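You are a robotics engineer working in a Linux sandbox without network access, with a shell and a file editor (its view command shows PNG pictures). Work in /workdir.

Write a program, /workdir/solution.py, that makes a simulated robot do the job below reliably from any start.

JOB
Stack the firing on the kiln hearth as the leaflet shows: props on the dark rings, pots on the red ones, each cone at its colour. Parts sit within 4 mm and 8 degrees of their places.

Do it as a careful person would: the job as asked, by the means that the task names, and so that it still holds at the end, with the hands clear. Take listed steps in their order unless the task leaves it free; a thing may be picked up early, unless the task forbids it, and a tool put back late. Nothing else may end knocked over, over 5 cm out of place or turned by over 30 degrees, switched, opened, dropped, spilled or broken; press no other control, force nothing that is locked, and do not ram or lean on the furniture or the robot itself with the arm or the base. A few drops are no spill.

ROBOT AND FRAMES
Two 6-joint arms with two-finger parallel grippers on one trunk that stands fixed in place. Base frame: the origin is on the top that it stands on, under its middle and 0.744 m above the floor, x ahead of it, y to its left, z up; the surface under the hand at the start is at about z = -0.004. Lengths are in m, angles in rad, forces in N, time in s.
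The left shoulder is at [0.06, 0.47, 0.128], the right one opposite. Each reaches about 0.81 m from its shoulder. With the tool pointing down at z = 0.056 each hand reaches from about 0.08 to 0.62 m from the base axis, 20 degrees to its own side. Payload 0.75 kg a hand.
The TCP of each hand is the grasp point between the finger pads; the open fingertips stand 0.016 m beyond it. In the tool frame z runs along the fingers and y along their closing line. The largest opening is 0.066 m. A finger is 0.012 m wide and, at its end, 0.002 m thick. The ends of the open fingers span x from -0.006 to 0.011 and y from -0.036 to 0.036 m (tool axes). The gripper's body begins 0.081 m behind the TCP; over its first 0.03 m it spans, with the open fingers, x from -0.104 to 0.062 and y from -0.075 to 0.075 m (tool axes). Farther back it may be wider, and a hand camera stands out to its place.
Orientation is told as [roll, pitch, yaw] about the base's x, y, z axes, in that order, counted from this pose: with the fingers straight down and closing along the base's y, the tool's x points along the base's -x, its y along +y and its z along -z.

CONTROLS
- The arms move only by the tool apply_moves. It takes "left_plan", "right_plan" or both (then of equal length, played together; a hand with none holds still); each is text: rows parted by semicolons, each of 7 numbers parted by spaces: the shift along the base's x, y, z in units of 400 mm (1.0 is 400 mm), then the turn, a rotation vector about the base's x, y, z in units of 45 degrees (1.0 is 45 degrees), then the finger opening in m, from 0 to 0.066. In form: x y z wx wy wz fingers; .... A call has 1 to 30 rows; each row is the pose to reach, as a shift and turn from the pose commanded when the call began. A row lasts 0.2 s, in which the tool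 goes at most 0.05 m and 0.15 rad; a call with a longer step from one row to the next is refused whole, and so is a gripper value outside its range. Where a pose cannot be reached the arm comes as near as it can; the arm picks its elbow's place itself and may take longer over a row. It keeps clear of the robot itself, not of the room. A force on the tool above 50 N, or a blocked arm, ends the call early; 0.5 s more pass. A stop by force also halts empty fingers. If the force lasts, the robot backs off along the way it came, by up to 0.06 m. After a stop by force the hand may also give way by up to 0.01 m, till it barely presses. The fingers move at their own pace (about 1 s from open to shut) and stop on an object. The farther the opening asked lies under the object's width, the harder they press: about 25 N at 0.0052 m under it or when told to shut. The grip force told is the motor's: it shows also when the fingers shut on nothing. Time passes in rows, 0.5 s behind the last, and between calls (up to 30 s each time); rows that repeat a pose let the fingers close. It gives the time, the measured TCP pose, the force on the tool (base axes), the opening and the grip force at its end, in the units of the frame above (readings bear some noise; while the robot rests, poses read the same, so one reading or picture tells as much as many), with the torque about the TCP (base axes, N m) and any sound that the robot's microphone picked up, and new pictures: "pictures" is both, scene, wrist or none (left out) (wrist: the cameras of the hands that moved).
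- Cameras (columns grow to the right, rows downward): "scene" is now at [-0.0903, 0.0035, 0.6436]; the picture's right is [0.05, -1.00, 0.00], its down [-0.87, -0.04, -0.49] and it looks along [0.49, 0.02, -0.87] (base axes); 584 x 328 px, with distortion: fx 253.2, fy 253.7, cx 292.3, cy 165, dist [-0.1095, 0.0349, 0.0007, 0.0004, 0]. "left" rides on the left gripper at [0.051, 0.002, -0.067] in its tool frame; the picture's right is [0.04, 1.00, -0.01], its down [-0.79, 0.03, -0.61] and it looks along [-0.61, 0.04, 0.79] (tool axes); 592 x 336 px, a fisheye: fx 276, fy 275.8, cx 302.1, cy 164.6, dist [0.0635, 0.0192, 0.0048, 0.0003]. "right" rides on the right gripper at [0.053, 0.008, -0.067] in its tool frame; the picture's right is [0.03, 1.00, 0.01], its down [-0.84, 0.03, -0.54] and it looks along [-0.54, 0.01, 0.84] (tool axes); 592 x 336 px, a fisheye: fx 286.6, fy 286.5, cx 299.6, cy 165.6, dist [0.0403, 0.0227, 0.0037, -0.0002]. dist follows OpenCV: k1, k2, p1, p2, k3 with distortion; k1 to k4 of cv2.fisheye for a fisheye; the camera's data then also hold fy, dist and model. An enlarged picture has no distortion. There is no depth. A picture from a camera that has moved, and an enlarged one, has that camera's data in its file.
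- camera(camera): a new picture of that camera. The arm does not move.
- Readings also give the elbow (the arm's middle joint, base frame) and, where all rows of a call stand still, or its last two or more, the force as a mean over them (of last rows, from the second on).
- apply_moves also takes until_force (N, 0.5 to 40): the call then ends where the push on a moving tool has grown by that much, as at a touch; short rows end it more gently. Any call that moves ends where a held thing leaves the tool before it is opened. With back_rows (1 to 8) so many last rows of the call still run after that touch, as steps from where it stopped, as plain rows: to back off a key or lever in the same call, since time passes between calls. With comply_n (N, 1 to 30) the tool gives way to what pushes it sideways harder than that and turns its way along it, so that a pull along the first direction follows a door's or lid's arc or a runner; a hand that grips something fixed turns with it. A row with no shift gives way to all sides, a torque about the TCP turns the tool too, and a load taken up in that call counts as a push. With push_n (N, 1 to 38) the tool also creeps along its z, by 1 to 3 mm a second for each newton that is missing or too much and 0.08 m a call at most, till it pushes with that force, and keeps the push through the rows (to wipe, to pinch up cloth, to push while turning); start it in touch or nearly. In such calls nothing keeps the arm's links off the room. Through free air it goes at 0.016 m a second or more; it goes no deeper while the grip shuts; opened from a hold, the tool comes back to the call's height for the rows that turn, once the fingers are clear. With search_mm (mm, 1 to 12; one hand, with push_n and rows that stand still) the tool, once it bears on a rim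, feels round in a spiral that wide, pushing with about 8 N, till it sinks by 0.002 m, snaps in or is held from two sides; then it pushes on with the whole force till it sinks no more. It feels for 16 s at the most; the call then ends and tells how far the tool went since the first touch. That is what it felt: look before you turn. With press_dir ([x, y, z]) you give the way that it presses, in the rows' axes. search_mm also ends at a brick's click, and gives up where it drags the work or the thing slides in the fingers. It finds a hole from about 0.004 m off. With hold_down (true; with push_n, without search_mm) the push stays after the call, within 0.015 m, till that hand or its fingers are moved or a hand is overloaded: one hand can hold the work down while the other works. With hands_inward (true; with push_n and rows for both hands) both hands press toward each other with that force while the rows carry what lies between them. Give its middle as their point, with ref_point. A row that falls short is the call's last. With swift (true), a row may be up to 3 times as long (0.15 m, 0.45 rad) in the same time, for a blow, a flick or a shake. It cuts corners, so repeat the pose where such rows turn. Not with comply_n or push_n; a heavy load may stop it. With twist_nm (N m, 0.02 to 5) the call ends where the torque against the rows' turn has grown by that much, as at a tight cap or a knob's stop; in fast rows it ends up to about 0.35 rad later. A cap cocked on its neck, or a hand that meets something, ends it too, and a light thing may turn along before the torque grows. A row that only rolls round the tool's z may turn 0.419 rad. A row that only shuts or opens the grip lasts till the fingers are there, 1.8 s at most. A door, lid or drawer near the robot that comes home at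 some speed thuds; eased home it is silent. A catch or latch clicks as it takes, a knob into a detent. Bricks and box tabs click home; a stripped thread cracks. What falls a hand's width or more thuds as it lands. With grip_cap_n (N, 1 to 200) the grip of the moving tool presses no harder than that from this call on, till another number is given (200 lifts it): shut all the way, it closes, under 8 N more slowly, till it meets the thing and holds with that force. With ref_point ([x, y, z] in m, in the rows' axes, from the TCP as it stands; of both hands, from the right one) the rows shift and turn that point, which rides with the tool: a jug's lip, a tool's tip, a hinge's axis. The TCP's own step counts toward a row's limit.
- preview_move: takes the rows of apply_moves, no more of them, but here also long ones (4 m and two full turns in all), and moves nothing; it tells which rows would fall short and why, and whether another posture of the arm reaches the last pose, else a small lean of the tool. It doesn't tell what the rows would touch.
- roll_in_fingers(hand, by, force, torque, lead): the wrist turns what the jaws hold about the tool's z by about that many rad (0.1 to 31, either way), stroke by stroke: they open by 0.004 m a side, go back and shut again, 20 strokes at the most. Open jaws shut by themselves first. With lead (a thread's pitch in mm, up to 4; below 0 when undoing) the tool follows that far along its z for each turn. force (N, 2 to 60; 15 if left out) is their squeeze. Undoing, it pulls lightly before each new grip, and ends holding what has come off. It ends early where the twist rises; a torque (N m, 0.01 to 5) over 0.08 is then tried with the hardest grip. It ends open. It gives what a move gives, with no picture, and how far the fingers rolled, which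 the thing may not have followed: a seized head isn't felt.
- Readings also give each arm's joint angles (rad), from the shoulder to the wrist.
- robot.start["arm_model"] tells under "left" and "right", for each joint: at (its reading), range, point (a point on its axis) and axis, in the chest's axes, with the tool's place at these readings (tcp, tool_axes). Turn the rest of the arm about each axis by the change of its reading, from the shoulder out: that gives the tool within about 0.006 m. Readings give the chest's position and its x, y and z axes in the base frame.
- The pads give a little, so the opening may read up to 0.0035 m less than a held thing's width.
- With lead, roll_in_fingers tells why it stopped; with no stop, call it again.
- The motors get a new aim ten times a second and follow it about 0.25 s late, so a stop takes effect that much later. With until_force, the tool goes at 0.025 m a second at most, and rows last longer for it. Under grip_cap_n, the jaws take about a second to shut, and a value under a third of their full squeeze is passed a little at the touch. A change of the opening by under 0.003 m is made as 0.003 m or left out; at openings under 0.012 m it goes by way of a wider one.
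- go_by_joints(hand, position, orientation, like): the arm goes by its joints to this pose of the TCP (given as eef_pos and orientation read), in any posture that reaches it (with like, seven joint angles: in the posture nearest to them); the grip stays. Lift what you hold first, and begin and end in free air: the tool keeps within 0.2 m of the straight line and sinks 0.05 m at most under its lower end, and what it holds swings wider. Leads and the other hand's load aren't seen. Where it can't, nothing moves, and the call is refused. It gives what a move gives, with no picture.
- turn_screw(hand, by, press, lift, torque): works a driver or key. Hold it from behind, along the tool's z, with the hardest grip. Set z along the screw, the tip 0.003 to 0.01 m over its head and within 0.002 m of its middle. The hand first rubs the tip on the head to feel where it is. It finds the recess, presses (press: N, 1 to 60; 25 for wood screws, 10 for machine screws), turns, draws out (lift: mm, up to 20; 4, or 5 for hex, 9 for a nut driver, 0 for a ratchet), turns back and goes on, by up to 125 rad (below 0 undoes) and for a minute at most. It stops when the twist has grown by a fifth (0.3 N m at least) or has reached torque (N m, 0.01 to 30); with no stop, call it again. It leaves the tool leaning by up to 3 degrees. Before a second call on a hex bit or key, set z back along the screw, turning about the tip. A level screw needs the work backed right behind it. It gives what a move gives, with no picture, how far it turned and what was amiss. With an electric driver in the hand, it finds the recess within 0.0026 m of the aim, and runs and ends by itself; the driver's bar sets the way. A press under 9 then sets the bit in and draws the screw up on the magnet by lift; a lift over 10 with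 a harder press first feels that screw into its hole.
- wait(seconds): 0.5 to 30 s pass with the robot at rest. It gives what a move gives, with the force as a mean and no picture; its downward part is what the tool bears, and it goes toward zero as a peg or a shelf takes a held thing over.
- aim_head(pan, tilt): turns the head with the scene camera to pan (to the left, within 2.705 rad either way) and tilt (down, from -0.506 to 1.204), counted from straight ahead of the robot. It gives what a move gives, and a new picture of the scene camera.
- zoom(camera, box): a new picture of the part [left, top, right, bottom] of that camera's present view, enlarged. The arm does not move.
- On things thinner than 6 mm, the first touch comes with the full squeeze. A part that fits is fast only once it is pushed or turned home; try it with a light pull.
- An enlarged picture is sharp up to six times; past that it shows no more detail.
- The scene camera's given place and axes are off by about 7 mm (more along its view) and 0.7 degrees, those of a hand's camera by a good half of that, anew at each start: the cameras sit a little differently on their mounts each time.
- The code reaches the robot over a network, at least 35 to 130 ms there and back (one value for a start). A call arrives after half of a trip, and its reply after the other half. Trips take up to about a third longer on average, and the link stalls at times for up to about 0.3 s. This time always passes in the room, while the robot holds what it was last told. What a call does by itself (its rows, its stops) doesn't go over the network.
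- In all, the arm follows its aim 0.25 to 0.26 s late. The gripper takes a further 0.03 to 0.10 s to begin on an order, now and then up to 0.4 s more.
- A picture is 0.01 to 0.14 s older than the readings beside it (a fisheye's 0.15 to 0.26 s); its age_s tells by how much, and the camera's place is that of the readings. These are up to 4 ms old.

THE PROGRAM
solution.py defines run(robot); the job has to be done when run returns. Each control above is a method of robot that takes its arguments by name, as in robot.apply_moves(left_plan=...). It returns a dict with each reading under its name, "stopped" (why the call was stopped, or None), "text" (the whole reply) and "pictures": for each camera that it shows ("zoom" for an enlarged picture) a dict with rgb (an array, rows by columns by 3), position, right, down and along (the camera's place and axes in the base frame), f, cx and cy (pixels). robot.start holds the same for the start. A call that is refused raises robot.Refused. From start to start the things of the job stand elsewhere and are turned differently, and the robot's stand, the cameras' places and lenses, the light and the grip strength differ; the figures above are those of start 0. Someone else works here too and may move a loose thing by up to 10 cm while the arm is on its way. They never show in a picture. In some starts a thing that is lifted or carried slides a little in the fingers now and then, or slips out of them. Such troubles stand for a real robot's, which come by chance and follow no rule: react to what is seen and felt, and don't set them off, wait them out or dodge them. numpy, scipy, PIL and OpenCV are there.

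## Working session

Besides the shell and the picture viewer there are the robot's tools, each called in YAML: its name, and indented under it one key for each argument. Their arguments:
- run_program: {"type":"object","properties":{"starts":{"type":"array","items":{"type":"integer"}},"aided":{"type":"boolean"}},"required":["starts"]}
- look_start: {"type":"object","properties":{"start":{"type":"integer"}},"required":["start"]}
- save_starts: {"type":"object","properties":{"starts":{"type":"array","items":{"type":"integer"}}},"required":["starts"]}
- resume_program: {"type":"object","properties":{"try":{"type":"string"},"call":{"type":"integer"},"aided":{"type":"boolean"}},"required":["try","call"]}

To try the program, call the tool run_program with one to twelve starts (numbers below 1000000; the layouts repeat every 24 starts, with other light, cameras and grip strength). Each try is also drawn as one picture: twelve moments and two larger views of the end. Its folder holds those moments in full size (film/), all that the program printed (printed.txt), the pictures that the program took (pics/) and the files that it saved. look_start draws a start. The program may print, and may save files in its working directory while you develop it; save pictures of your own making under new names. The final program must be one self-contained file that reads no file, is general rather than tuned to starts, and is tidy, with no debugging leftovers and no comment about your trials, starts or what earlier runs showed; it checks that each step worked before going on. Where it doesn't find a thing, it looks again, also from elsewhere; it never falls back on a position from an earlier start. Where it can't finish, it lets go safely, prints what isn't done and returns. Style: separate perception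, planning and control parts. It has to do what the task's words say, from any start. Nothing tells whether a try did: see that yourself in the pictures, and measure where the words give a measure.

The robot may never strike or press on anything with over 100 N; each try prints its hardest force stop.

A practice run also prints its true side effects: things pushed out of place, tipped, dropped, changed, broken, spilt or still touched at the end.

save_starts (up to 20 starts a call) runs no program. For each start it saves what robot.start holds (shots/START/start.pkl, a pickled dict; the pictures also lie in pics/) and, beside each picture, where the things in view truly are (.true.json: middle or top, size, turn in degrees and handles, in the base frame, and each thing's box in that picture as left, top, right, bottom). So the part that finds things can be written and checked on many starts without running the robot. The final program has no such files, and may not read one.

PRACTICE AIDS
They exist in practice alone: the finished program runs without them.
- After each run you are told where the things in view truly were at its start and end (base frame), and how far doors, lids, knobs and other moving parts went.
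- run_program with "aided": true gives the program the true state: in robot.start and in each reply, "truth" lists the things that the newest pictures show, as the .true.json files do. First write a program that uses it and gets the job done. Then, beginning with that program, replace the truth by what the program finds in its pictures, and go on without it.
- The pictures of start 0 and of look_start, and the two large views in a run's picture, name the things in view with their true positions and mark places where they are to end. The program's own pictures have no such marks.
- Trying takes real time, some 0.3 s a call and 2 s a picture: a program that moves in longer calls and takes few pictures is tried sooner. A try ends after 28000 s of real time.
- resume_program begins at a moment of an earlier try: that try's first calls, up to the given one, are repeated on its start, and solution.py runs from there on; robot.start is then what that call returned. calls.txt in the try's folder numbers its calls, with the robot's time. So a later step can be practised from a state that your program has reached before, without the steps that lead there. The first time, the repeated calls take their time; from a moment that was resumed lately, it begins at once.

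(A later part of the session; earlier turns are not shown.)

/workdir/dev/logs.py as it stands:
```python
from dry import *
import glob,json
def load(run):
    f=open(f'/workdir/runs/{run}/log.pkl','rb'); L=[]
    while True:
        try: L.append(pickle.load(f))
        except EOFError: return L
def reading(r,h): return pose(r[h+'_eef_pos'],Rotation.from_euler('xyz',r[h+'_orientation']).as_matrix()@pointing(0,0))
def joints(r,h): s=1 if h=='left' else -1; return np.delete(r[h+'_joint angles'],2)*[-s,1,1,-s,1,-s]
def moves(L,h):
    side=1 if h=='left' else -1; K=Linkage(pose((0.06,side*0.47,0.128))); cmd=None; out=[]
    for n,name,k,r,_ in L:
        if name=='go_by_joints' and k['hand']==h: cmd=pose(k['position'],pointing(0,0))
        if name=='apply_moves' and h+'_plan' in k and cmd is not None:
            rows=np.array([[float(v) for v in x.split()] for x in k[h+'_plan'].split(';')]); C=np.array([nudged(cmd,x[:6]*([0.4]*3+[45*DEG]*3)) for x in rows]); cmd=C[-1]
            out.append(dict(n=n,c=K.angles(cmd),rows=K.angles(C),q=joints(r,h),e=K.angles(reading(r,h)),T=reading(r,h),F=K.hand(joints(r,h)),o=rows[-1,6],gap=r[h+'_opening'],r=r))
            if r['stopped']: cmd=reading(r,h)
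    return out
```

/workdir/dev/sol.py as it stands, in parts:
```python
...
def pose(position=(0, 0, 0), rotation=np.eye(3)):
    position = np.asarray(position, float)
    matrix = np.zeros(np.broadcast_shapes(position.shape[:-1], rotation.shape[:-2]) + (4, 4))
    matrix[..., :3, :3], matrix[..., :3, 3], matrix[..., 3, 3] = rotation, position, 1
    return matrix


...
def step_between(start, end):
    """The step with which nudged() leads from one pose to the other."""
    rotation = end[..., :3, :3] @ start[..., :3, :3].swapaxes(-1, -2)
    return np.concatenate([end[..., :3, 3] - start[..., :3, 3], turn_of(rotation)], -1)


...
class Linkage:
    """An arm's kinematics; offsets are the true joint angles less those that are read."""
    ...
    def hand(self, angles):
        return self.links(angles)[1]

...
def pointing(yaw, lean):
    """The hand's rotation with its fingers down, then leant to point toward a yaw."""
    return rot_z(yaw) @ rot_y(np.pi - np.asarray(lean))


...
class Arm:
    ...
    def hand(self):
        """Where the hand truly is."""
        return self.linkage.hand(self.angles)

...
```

```bash
cd /workdir/dev; cat > t7.py <<'E'
from logs import *
O=pickle.load(open(sorted(glob.glob('/workdir/runs/*/exp.pkl'))[-1],'rb')); K=Linkage(pose((0.06,-0.47,0.128)))
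import itertools
for key,g in itertools.groupby(O,lambda o:o[:2]):
    g=list(g); Q=np.array([joints(o[3],'right') for o in g]); print(key)
    for j in range(6):
        if np.ptp(Q[:,j])>0.0016 or j==key[0]: print('   q%d'%j,' '.join('%d'%round(v) for v in (Q[:,j]-Q[0,j]-(np.arange(len(g))*key[1]/1000 if j==key[0] and key[1]>5 else 0))*1000))
E
python3 t7.py
```

```text
(0, 0)
   q0 0 0 0 0 0 0 0 0
(4, 1.5)
   q0 0 0 0 0 0 0 0 0 0 0 0 -2 -2 -2 -2 -2
   q1 0 0 0 0 15 15 15 15 15 15 15 15 15 15 15 15
   q2 0 0 0 0 -21 -21 -11 -11 -11 0 0 0 -9 -9 -9 -9
   q3 0 0 0 0 0 0 0 0 0 3 3 2 2 2 2 2
   q4 0 0 0 0 21 21 19 19 19 12 12 19 25 25 25 25
(4, -1.5)
   q0 0 0 0 0 2 2 2 2 2 2 2 2 2 2 2 2
   q1 0 0 0 0 0 0 0 4 6 6 6 6 6 6 6 6
   q2 0 0 0 0 -5 -5 -5 -21 -21 -21 -22 -22 -22 -22 -22 -22
   q3 0 0 0 0 0 1 1 1 1 1 1 1 1 1 3 3
   q4 0 0 0 0 3 3 3 7 7 1 3 3 3 3 -2 -2
(0, 1)
   q0 0 0 0 0 0 3 5 5 5 7 7 10 10 14
   q2 0 0 0 0 1 1 1 1 1 1 1 1 3 3
   q3 0 0 0 0 0 0 -2 -2 -2 -2 -2 -2 -2 -4
   q4 0 0 0 0 0 0 0 0 0 0 0 0 0 -2
   q5 0 0 0 0 0 0 0 0 0 0 0 1 3 5
(1, 1)
   q1 0 0 0 0 0 0 0 0 0 0 0 0 1 5
   q2 0 0 0 16 16 16 19 19 19 19 19 19 14 9
   q4 0 0 0 -10 -10 -10 -17 -17 -17 -17 -17 -17 -16 -10
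   q5 0 0 0 0 0 0 0 0 -5 -5 -5 -7 -7 -7
(2, 2)
   q1 0 0 -2 -2 -2 0 0 -2 5 5 3 5 5 5
   q2 0 4 14 14 16 16 16 16 11 11 11 11 11 11
   q3 0 0 0 0 0 0 0 0 0 0 0 0 0 -3
   q4 0 0 -2 -2 -4 2 2 2 3 3 3 3 3 3
(2, 20)
   q1 0 0 0 -2 -2 -2 -2 -2 -2 -2
   q2 0 15 9 17 21 12 7 5 6 5
   q4 0 -5 -5 -9 -12 -12 -9 -7 -7 -5
(5, 3)
   q2 0 2 5 5 5 5 5 5 5 5
   q4 0 0 0 4 4 2 2 2 2 2
   q5 0 5 5 10 10 17 17 24 24 24
(5, 100)
   q5 0 -3 2 3 -1 0 0 3
```

```bash
cd /workdir/dev; cat > t8.py <<'E'
from logs import *
K=Linkage(pose((0.06,-0.47,0.128)))
def tau(q,r):
    J=np.array([step_between(K.hand(q),K.hand(q+1e-5*e))/1e-5 for e in np.eye(6)]); return J@np.r_[r['right_ft_force'],r['right_wrist_torque']]
M=[m for m in moves(load('012_start0'),'right') if m['o']>0]; T=np.array([tau(m['q'],m['r']) for m in M]); D=np.array([m['c']-m['q'] for m in M]); Q=np.array([m['q'] for m in M])
def feats(Q,T,j): return np.c_[T[:,j],np.ones(len(Q)),np.sin(Q[:,1]+0.196),np.sin(Q[:,1]+Q[:,2]),np.sin(Q[:,1]+Q[:,2]+Q[:,4])]
C=[]
for j in range(6):
    A=feats(Q,T,j); c=np.linalg.lstsq(A,D[:,j],rcond=None)[0]; C.append(c); print(j,(c*1000).round(1),'res %.1f'%(np.std(D[:,j]-A@c)*1000),'tau sd %.2f'%T[:,j].std())
O=pickle.load(open(sorted(glob.glob('/workdir/runs/*/exp.pkl'))[-1],'rb')); Q=np.array([joints(o[3],'right') for o in O]); T=np.array([tau(q,o[3]) for q,o in zip(Q,O)])
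E=Q+np.array([feats(Q,T,j)@C[j] for j in range(6)]).T; H0=K.hand(O[0][2])
f=lambda v:' '.join('%5.1f'%x for x in v*1000)
for i in list(range(5,25))+list(range(40,54)): print(i,f(step_between(H0,K.hand(O[i][2]))),'|',f(step_between(H0,K.hand(E[i]))))
E
python3 t8.py
```

```text
0 [-1.1  0.1  1.7 -0.4 -1.2] res 3.3 tau sd 0.34
1 [ -6.6  41.4  -1.7 -62.  -30.6] res 14.9 tau sd 1.00
2 [-2.9  5.6 -1.4 -9.9  4.9] res 5.9 tau sd 1.72
3 [-5.3 -3.6 -0.1  4.3 -0.5] res 4.4 tau sd 0.15
4 [ -0.3  -5.9  -1.2   5.7 -10.1] res 5.6 tau sd 1.19
5 [-21.3  -3.8  -0.8   5.6  -3.3] res 5.0 tau sd 0.03
5   0.0   0.0   0.0   0.0   0.0   0.0 |  -1.9  -1.3  11.4  15.1 -20.9   0.8
6   0.0   0.0   0.0   0.0   0.0   0.0 |  -2.1  -1.2  12.9  17.3 -23.1   1.8
7   0.0   0.0   0.0   0.0   0.0   0.0 |  -1.6  -1.5  10.3  13.1 -19.7   0.6
8  -0.2  -0.2  -0.1  -1.0   1.1   0.0 |  -1.9  -1.2  11.1  14.9 -20.5   1.2
9  -0.4  -0.4  -0.1  -1.9   2.3   0.0 |  -2.1  -1.1  12.6  17.2 -22.4   1.5
10  -0.7  -0.6  -0.2  -2.9   3.4   0.0 |  -1.7  -1.2  10.6  14.1 -19.9   1.4
11  -0.9  -0.8  -0.2  -3.9   4.6   0.0 |  -2.1  -1.2  11.6  15.6 -20.8   1.3
12  -1.1  -0.9  -0.3  -4.8   5.7   0.0 |  -2.0  -1.1  14.7  13.4 -18.7   1.4
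13  -1.3  -1.1  -0.3  -5.8   6.9   0.0 |  -2.0  -1.2   4.2  -2.1  -0.8   2.1
14  -1.6  -1.3  -0.4  -6.8   8.0   0.0 |  -2.7  -2.0  -0.7  -9.9   8.4   1.4
15  -1.8  -1.5  -0.4  -7.7   9.2   0.0 |  -2.7  -1.8  -2.0 -11.6  10.3   2.3
16  -2.0  -1.7  -0.5  -8.7  10.3   0.0 |  -2.8  -2.1   1.2  -7.7   5.3   2.2
17  -2.2  -1.9  -0.6  -9.7  11.5   0.0 |  -3.4  -1.6   0.6  -3.9   6.2   2.4
18  -2.5  -2.1  -0.6 -10.7  12.6   0.0 |  -3.4  -1.5  -0.8  -5.4   8.4   2.4
19  -2.7  -2.3  -0.7 -11.6  13.7   0.0 |  -3.3  -3.7   8.5   2.1  -3.8  -0.4
20  -2.9  -2.5  -0.7 -12.6  14.9   0.0 |  -3.5  -3.4  12.4   6.4  -7.9  -0.0
21  -3.2  -2.7  -0.8 -13.6  16.0   0.0 |  -3.5  -3.3  11.9   5.9  -7.0  -0.1
22  -3.4  -2.9  -0.8 -14.5  17.2   0.1 |  -3.6  -3.1  -1.9 -13.6  16.7   0.7
23  -3.6  -3.0  -0.9 -15.5  18.3   0.1 |  -3.4  -3.6  -0.9 -13.2  14.7  -0.7
24  -3.4  -2.9  -0.8 -14.5  17.2   0.1 |  -3.4  -3.1   2.2  -7.7   9.3   0.1
40  -0.4   0.4   0.0  -0.0   0.0   1.0 |  -1.9   0.7   7.9   9.9  -3.9   2.9
41  -0.7   0.8   0.0  -0.0   0.0   2.0 |  -1.7   0.5  14.2  18.6 -15.2   3.5
42  -1.1   1.3   0.0   0.0   0.0   3.0 |  -1.7   0.8   3.5   3.8   3.1   2.6
43  -1.4   1.7   0.0  -0.0  -0.0   4.0 |  -2.5   1.1  12.0  16.3 -10.0   4.8
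44  -1.8   2.1   0.0  -0.0  -0.0   5.0 |  -2.1   0.7   1.9   1.1   6.7   3.2
45  -2.1   2.5   0.0  -0.0   0.0   6.0 |  -3.1   1.8   5.7   6.0  -0.2   7.0
46  -2.5   2.9   0.0   0.0   0.0   7.0 |  -3.5   2.3   4.3   2.6   0.9   7.6
47  -2.8   3.3   0.0  -0.0   0.0   8.0 |  -3.5   2.3   7.2   6.7  -4.2   7.9
48  -3.2   3.7   0.0   0.0   0.0   9.0 |  -3.7   2.9   6.0   6.3  -1.4   7.8
49  -3.6   4.2   0.0  -0.0  -0.0  10.0 |  -4.0   3.1   7.1   6.7  -4.2   9.2
50  -3.9   4.6   0.0  -0.0  -0.0  11.0 |  -4.3   3.3   7.1   7.0  -3.7   9.8
51  -4.3   5.0   0.0   0.0  -0.0  12.0 |  -5.5   4.7  11.8  14.5 -11.1  11.4
52  -4.6   5.4   0.0  -0.0   0.0  13.0 |  -5.7   4.3   9.9  11.3  -7.1   9.2
53  -5.0   5.8   0.0  -0.0  -0.0  14.0 |  -6.7   6.2   6.9   7.2  -4.4  11.5
```

```bash
cd /workdir/dev; cat > t8.py <<'E'
from logs import *
K=Linkage(pose((0.06,-0.47,0.128)))
O=pickle.load(open(sorted(glob.glob('/workdir/runs/*/exp.pkl'))[-1],'rb')); Q=np.array([joints(o[3],'right') for o in O])
f=lambda v:' '.join('%5.1f'%x for x in v*1000)
for i in range(0,100):
    H=K.hand(O[i][2])
    if i==0 or np.abs(Q[i]-Q[i-1]).max()>0: print(i,O[i][0],f(Q[i]-O[i][2]),'|',f(H[:3,3]),f(Rotation.from_matrix(H[:3,:3]@pointing(0,0).T).as_euler('xyz')))
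E
python3 t8.py
```

```text
0 0   0.7  -1.2  22.0  -2.4  -8.0  -1.2 | 478.1 -116.2 214.3  95.9 -167.1 189.4
12 4   0.7  13.8   1.0  -2.4   5.5  -1.2 | 477.0 -117.2 214.0  92.2 -160.5 190.0
14 4   0.7  13.8  11.0  -2.4   0.5  -1.2 | 476.6 -117.6 213.9  90.7 -157.9 190.3
17 4   0.7  13.8  22.0   0.6 -11.0  -1.2 | 475.9 -118.1 213.7  88.5 -154.0 190.6
19 4  -1.3  13.8  22.0  -0.4  -7.0  -1.2 | 475.4 -118.5 213.6  87.0 -151.4 190.9
20 4  -1.3  13.8  13.0  -0.4  -2.5  -1.2 | 475.2 -118.7 213.6  86.2 -150.1 191.0
28 4   0.7  13.8   8.0  -0.4   3.5  -1.2 | 475.7 -118.3 213.7  87.7 -152.7 190.7
29 4   0.7  13.8   8.0   0.6   5.0  -1.2 | 475.9 -118.1 213.7  88.5 -154.0 190.6
31 4   0.7  17.8  -8.0   0.6  12.0  -1.2 | 476.4 -117.7 213.8  90.0 -156.6 190.4
32 4   0.7  19.8  -8.0   0.6  13.5  -1.2 | 476.6 -117.6 213.9  90.7 -157.9 190.3
33 4   0.7  19.8  -8.0   0.6   9.0  -1.2 | 476.8 -117.4 213.9  91.4 -159.2 190.2
34 4   0.7  19.8  -9.0   0.6  12.5  -1.2 | 477.0 -117.2 214.0  92.2 -160.5 190.0
38 4   0.7  19.8  -9.0   2.6  13.5  -1.2 | 477.9 -116.4 214.2  95.2 -165.8 189.5
40 0  -0.3  19.8  -9.0   4.6  15.0  -1.2 | 477.8 -115.8 214.3  95.9 -167.1 190.4
44 0  -4.3  19.8  -8.0   4.6  15.0  -1.2 | 476.4 -114.1 214.3  95.9 -167.1 194.4
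45 0  -2.3  19.8  -8.0   4.6  15.0  -1.2 | 476.0 -113.7 214.3  95.9 -167.1 195.4
46 0  -1.3  19.8  -8.0   2.6  15.0  -1.2 | 475.7 -113.3 214.3  95.9 -167.1 196.4
49 0  -2.3  19.8  -8.0   2.6  15.0  -1.2 | 474.6 -112.1 214.3  95.9 -167.1 199.4
51 0  -1.3  19.8  -8.0   2.6  15.0  -0.2 | 473.9 -111.2 214.3  95.9 -167.1 201.4
52 0  -2.3  19.8  -6.0   2.6  15.0   1.8 | 473.5 -110.8 214.3  95.9 -167.1 202.4
53 0   0.7  19.8  -6.0   0.6  13.0   3.8 | 473.2 -110.4 214.3  95.9 -167.1 203.4
57 1   0.7  15.8  10.0   0.6   3.0   3.8 | 473.4 -110.2 212.1  93.9 -163.6 203.7
60 1   0.7  12.8  13.0   0.6  -4.0   3.8 | 473.6 -110.0 210.4  92.4 -161.0 204.0
62 1   0.7  10.8  13.0   0.6  -4.0  -1.2 | 473.7 -109.9 209.3  91.4 -159.2 204.1
65 1   0.7   7.8  13.0   0.6  -4.0  -3.2 | 473.9 -109.8 207.7  90.0 -156.6 204.4
66 1   0.7   7.8   8.0   0.6  -3.0  -3.2 | 474.0 -109.7 207.1  89.5 -155.7 204.4
67 1   0.7  10.8   3.0   0.6   3.0  -3.2 | 474.0 -109.6 206.6  89.0 -154.9 204.5
68 2   0.7  10.8   2.0   0.6   1.0  -3.2 | 473.8 -109.8 205.9  88.0 -153.1 204.7
69 2   0.7  10.8   4.0   0.6   1.0  -3.2 | 473.6 -110.0 205.3  87.0 -151.4 204.8
70 2   0.7   8.8  12.0   0.6  -1.0  -3.2 | 473.4 -110.2 204.6  86.0 -149.6 205.0
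72 2   0.7   8.8  10.0   0.6  -3.0  -3.2 | 473.0 -110.5 203.3  84.0 -146.1 205.3
73 2   0.7  10.8   8.0   0.6   3.0  -3.2 | 472.8 -110.7 202.7  83.0 -144.4 205.4
75 2   0.7   8.8   4.0   0.6   3.0  -3.2 | 472.4 -111.1 201.3  81.1 -140.9 205.7
76 2   0.7  15.8  -3.0   0.6   4.0  -3.2 | 472.2 -111.3 200.7  80.1 -139.2 205.8
78 2   0.7  13.8  -7.0   0.6   4.0  -3.2 | 471.7 -111.6 199.4  78.1 -135.7 206.1
79 2   0.7  15.8  -9.0   0.6   4.0  -3.2 | 471.5 -111.8 198.7  77.1 -133.9 206.2
81 2   0.7  15.8 -13.0  -2.4   4.0  -3.2 | 471.1 -112.2 197.4  75.2 -130.4 206.5
82 2   0.7  15.8 -12.0  -0.4   8.0  -3.2 | 468.9 -114.1 191.0  65.4 -113.0 207.7
83 2   0.7  15.8   3.0   0.6   3.0  -3.2 | 466.6 -116.1 184.6  55.6 -95.5 208.7
84 2   0.7  15.8  -3.0  -0.4   3.0  -3.2 | 464.2 -118.2 178.2  45.9 -78.0 209.5
85 2   0.7  13.8   5.0  -0.4  -1.0  -3.2 | 461.7 -120.4 171.9  36.2 -60.5 210.2
86 2   0.7  13.8   9.0  -0.4  -4.0  -3.2 | 459.1 -122.6 165.7  26.5 -43.0 210.7
87 2   0.7  13.8   0.0  -0.4  -4.0  -3.2 | 456.4 -124.9 159.6  16.8 -25.5 211.0
88 2   0.7  13.8  -5.0  -0.4  -1.0  -3.2 | 453.6 -127.4 153.5   7.1  -8.0 211.2
89 2   0.7  13.8  -7.0  -0.4   1.0  -3.2 | 450.8 -129.8 147.5  -2.5   9.6 211.2
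90 2   0.7  13.8  -6.0  -0.4   1.0  -3.2 | 447.8 -132.4 141.6 -12.2  27.1 211.0
91 2   0.7  13.8  -7.0  -0.4   3.0  -3.2 | 444.8 -135.1 135.7 -21.9  44.6 210.7
92 5   0.7  13.8  -7.0  -0.4   4.0  -6.2 | 444.8 -135.1 135.7 -22.0  44.5 207.7
93 5   0.7  13.8  -5.0  -0.4   4.0  -4.2 | 444.8 -135.1 135.7 -22.1  44.4 204.7
94 5   0.7  13.8  -2.0  -0.4   4.0  -7.2 | 444.8 -135.1 135.7 -22.3  44.4 201.7
95 5   0.7  13.8  -2.0  -0.4   8.0  -5.2 | 444.8 -135.1 135.7 -22.4  44.3 198.7
97 5   0.7  13.8  -2.0  -0.4   6.0  -4.2 | 444.8 -135.1 135.7 -22.7  44.2 192.7
99 5   0.7  13.8  -2.0  -0.4   6.0  -3.2 | 444.8 -135.1 135.7 -22.9  44.0 186.6
```

```bash
cd /workdir && ls && wc -l src/*.py dev/debug.py
```

```text
build.py
dev
mont.py
pics
runs
shots
solution.py
src
start0
  101 src/00_head.py
  110 src/10_shapes.py
   88 src/11_parts.py
   68 src/12_kinds.py
  106 src/13_robot.py
  213 src/20_vision.py
  230 src/21_finding.py
  126 src/22_world.py
   36 src/23_calibration.py
  251 src/30_planning.py
  176 src/40_control.py
  152 src/50_job.py
   69 dev/debug.py
 1726 total
```

```bash
cd /workdir && cat src/00_head.py src/12_kinds.py src/13_robot.py
```

```text
"""Stack a firing on the kiln hearth as its leaflet shows."""

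from dataclasses import dataclass, replace
from functools import partial
from itertools import permutations, product

import cv2
import numpy as np
from scipy.optimize import least_squares, linear_sum_assignment
from scipy.sparse.csgraph import dijkstra
from scipy.spatial import ConvexHull
from scipy.spatial.transform import Rotation

MM = 0.001
DEG = np.pi / 180
UP = np.array([0.0, 0.0, 1.0])


# ======================================================================================
# Geometry: poses are 4 x 4 matrices, lengths are in metres
# ======================================================================================

def pose(position=(0, 0, 0), rotation=np.eye(3)):
    position = np.asarray(position, float)
    matrix = np.zeros(np.broadcast_shapes(position.shape[:-1], rotation.shape[:-2]) + (4, 4))
    matrix[..., :3, :3], matrix[..., :3, 3], matrix[..., 3, 3] = rotation, position, 1
    return matrix


def about(axis, angle):
    """Rotation matrices about the x, y or z axis, for one angle or for many."""
    i, j = (axis + 1) % 3, (axis + 2) % 3
    matrix = np.zeros(np.shape(angle) + (3, 3))
    matrix[..., axis, axis] = 1
    matrix[..., i, i] = matrix[..., j, j] = np.cos(angle)
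    matrix[..., j, i], matrix[..., i, j] = np.sin(angle), -np.sin(angle)
    return matrix


rot_x, rot_y, rot_z = (partial(about, axis) for axis in range(3))


def turn(rotation_vector):
    return cv2.Rodrigues(np.array(rotation_vector, float))[0]


def turn_of(rotation):
    return Rotation.from_matrix(rotation).as_rotvec()


def upright(x, y, z, yaw=0.0):
    return pose((x, y, z), rot_z(yaw))


def yaw_of(matrix):
    return np.arctan2(matrix[1, 0], matrix[0, 0])


def tilt_of(matrix):
    return np.arccos(np.clip(matrix[2, 2], -1, 1))


def all_round(count):
    """So many angles, spread evenly over a full turn."""
    return np.arange(count) * 2 * np.pi / count


def inverse(matrix):
    return np.linalg.inv(matrix)


def apply(matrix, points):
    return np.asarray(points) @ matrix[:3, :3].T + matrix[:3, 3]


def apply_each(matrices, points):
    """The same points under each of many poses."""
    return points @ matrices[:, :3, :3].swapaxes(1, 2) + matrices[:, None, :3, 3]


def shifted(matrix, offset):
    return pose(offset) @ matrix


def nudged(matrix, step):
    """The pose shifted by step[:3] and turned about its own origin by step[3:6]."""
    return pose(matrix[:3, 3] + step[:3], turn(step[3:6]) @ matrix[:3, :3])


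def step_between(start, end):
    """The step with which nudged() leads from one pose to the other."""
    rotation = end[..., :3, :3] @ start[..., :3, :3].swapaxes(-1, -2)
    return np.concatenate([end[..., :3, 3] - start[..., :3, 3], turn_of(rotation)], -1)


def length(vectors):
    return np.linalg.norm(vectors, axis=-1)


def unit(vectors):
    return vectors / np.maximum(length(vectors), 1e-12)[..., None]
@dataclass(frozen=True, eq=False)
class Kind:
    """A sort of thing.

    colour: its colour features less those of the hearth's top. grip: how high above its foot the
    fingertips take it, and how wide it is there along its x, in millimetres."""
    name: str
    build: object
    colour: tuple = (0, 0, 0)
    grip: tuple = None
    count: int = 1
    round: bool = False


HEARTH, LEAFLET, ROBOT = Kind('hearth', hearth_shape), Kind('leaflet', leaflet_shape), Kind('robot', None)
SHORT = Kind('short prop', prop_shape(SHORT_PROP), (-0.56, 0.13, 0.24), (30, 26), 3, True)
TALL = Kind('tall prop', prop_shape(TALL_PROP), (-0.8, -0.04, -0.17), (42, 26), 3, True)
CUP = Kind('cup', cup_shape, (-0.95, -0.17, -0.37), (22, 43), 4, True)
VASE = Kind('vase', vase_shape, (-0.56, -0.21, -0.02), (21, 38), 2, True)
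JAR = Kind('jar', jar_shape, (-0.93, 0.39, 0.18), (20, 50), 1, True)
LID = Kind('lid', lid_shape, (-0.41, 0.36, 0.22), (16, 16), 1, True)
BEIGE = Kind('beige shelf', beige_shelf_shape, (-0.21, 0.13, 0.25), (-3.5, 30))
GREY = Kind('grey shelf', grey_shelf_shape, (-0.45, -0.04, -0.15), (-3.5, 30))
HOLDER = Kind('cone holder', holder_shape, (-0.3, 0.15, 0.12), (3, 36))
CONES = (Kind('orange cone', cone_shape, (-0.55, 0.38, 0.55), (8.5, 18)),
         Kind('purple cone', cone_shape, (-0.65, 0.2, -0.39), (8.5, 18)),
         Kind('yellow cone', cone_shape, (-0.45, 0.07, 0.58), (8.5, 18)))
SHELVES = (BEIGE, GREY)
SMALL_KINDS = (CUP, VASE, JAR, LID, TALL, SHORT, HOLDER) + CONES


@dataclass(eq=False)
class Seat:
    """The place for one part, in millimetres in the frame of its base: another seat, or the hearth."""
    kind: Kind
    offset: tuple
    base: object = None


def leaflet_steps():
    """The seats of each step of the leaflet, in its order."""
    def seats(kind, spots, z, base=None):
        return [Seat(kind, (*spot, z), base) for spot in spots]

    beige = Seat(BEIGE, (0, 0, HEARTH_TOP + SHORT_PROP))
    grey = Seat(GREY, (0, 0, HEARTH_TOP + SHORT_PROP + SHELF_TOP + TALL_PROP))
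    jar, holder = Seat(JAR, (*JAR_SPOT, SHELF_TOP), grey), Seat(HOLDER, (*HOLDER_SPOT, SHELF_TOP), grey)
    return [seats(SHORT, PROP_SPOTS, HEARTH_TOP), seats(CUP, CUP_SPOTS, HEARTH_TOP), [beige],
            seats(TALL, PROP_SPOTS, SHELF_TOP, beige), seats(VASE, VASE_SPOTS, SHELF_TOP, beige), [grey],
            [jar], [holder], [Seat(LID, (0, 0, JAR_TOP - LID_PLUG), jar)],
            [Seat(kind, (*spot, SOCKET_FLOOR), holder) for kind, spot in zip(CONES, SOCKET_SPOTS)]]


@dataclass(eq=False)
class Thing:
    """One thing, with the middle of its foot as its origin; score tells how well it was seen."""
    kind: Kind
    shape: Shape
    pose: np.ndarray
    score: float = 0.0

    @property
    def middle(self):
        return apply(self.pose, self.shape.middle)

    def moved(self, step):
        """A copy shifted by step[:3] and turned about its middle by step[3:]."""
        return replace(self, pose=nudged(pose(self.middle), step) @ pose(-self.middle) @ self.pose)
# ======================================================================================
# The robot's own build
# ======================================================================================

UPPER_ARM, FOREARM, WRIST_TO_TCP = np.array([0.05955, 0, 0.3]), 0.3, 0.1997
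JOINTS_LOW = np.array([-2.2, -1.3, 0.5, -2.6, 0.3, -2.98])
JOINTS_HIGH = np.array([2.2, 1.17, 2.85, 2.6, 2.14, 2.98])
LEVERS = np.array([0.5, 0.5, 0.36, 0.2, 0.2, 0.05])
WIDEST = 0.066
PINCH = np.array([3.4, 0, 15.5]) * MM


class Linkage:
    """An arm's kinematics; offsets are the true joint angles less those that are read."""

    def __init__(self, shoulder, offsets=0.0):
        self.shoulder, self.offsets = shoulder, offsets

    def links(self, angles):
        """The poses of the forearm (at the elbow) and of the hand."""
        q = np.moveaxis(angles + self.offsets, -1, 0)
        upper = rot_z(q[0]) @ rot_y(q[1])
        forearm = self.shoulder @ pose(upper @ UPPER_ARM, upper @ rot_y(q[2]))
        wrist = pose(FOREARM * UP, rot_z(q[3]) @ rot_y(q[4]) @ rot_z(q[5]))
        return forearm, forearm @ wrist @ pose(WRIST_TO_TCP * UP)

    def hand(self, angles):
        return self.links(angles)[1]

    def angles(self, hand):
        """The joint angles for poses of the hand; out of reach the elbow is straight."""
        local = inverse(self.shoulder) @ hand @ pose(-WRIST_TO_TCP * UP)
        x, y, z = np.moveaxis(local[..., :3, 3], -1, 0)
        upper, crook = length(UPPER_ARM), np.arctan2(UPPER_ARM[0], UPPER_ARM[2])
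        bend = np.arccos(np.clip((x * x + y * y + z * z - upper ** 2 - FOREARM ** 2) / (2 * upper * FOREARM), -1, 1))
        slant = np.arctan2(np.hypot(x, y), z) - np.arctan2(FOREARM * np.sin(bend), upper + FOREARM * np.cos(bend))
        wrist = (rot_z(np.arctan2(y, x)) @ rot_y(slant + bend)).swapaxes(-1, -2) @ local[..., :3, :3]
        return np.stack([np.arctan2(y, x), slant - crook, bend + crook,
                         np.arctan2(wrist[..., 1, 2], wrist[..., 0, 2]), np.arccos(np.clip(wrist[..., 2, 2], -1, 1)),
                         np.arctan2(wrist[..., 2, 1], -wrist[..., 2, 0])], -1) - self.offsets


def leeway(angles):
    """How far the joint that is nearest to its limit is from it."""
    return np.minimum(angles - JOINTS_LOW, JOINTS_HIGH - angles).min(-1)


def pointing(yaw, lean):
    """The hand's rotation with its fingers down, then leant to point toward a yaw."""
    return rot_z(yaw) @ rot_y(np.pi - np.asarray(lean))


def finger_sections(side, grown=0.0):
    """Cross sections of one shut finger in the tool frame, from its tip to the gripper's body."""
    table = [(15.5, -1.5, 8.4, -0.1, 1.45), (-22, -15.2, 15.8, 3.7, 18.1), (-32, -19, 25, 4.7, 25),
             (-50, -26, 28, 6.5, 34), (-81, -26, 24, 9, 42)]
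    return [rectangle(x1 - x0 + 2 * grown, y1 - y0 + 2 * grown, z + grown, (x0 + x1) / 2, side * (y0 + y1) / 2)
            for z, x0, x1, y0, y1 in table]


def finger_tip_shape(side):
    tip, root = finger_sections(side)[:2]
    shape = Shape(walls(root, tip) + [tip], spacing=1)
    shape.crease[:] = False
    return shape


def finger_shape(side):
    sections = finger_sections(side, 0.6)
    return Shape([], plain=[face for upper, lower in zip(sections, sections[1:]) for face in block(lower, upper)])


def finger_points(side):
    """Points along the edges and the back of one shut finger."""
    sections = np.array(finger_sections(side))
    rails = np.concatenate([sections, (sections + np.roll(sections, 1, 1))[:, 1::2] / 2], 1)
    return MM * np.concatenate([np.linspace(lower, upper, count, endpoint=False).reshape(-1, 3)
                                for lower, upper, count in zip(rails, rails[1:], (4, 1, 2, 2))])


def balls(low, high, radius=12.0):
    """Balls (x, y, z, radius) that fill a box."""
    low, high = np.array(low) + 0.75 * radius, np.array(high) - 0.75 * radius
    axes = [np.linspace(a, b, 2 + int((b - a) / (1.8 * radius))) for a, b in zip(low, high)]
    return MM * np.array([centre + (radius,) for centre in product(*axes)])


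def fixture(lower, upper):
    return Thing(ROBOT, Shape([], plain=block(lower, upper)), pose())


SIDES = (-1, 1)
FINGER_TIPS, FINGERS = [finger_tip_shape(side) for side in SIDES], [finger_shape(side) for side in SIDES]
FINGER_POINTS = [finger_points(side) for side in SIDES]
HAND_BALLS = np.concatenate([balls((-36, -75, -125), (36, 75, -81)), balls((-104, -24, -160), (-36, 24, -81), 15),
                             balls((36, -13, -105), (65, 19, -54)), balls((-36, -42, -225), (36, 42, -125), 30)])
FOREARM_BALLS = MM * np.array([(0, 0, z, 42) for z in range(0, 301, 50)])
ROBOT_BODY = [fixture(circle(58, 0), circle(58, 25)), fixture(rectangle(72, 72, 25), rectangle(72, 72, 82)),
              fixture(rectangle(44, 40, 82, -2), rectangle(100, 40, 380, -110))]
ROBOT_BODY += [fixture(*(rectangle(360, 256, z, -20, side * 470) for z in (0, 12))) for side in SIDES]
ROBOT_BODY += [fixture(*(circle(radius, z, 50, side * 470) for z in (12, top)))
               for side in SIDES for radius, top in ((105, 30), (80, 160))]


def fingers_at(hand, opening):
    return [Thing(ROBOT, shape, hand @ pose((0, side * opening / 2, 0))) for side, shape in zip(SIDES, FINGERS)]
```

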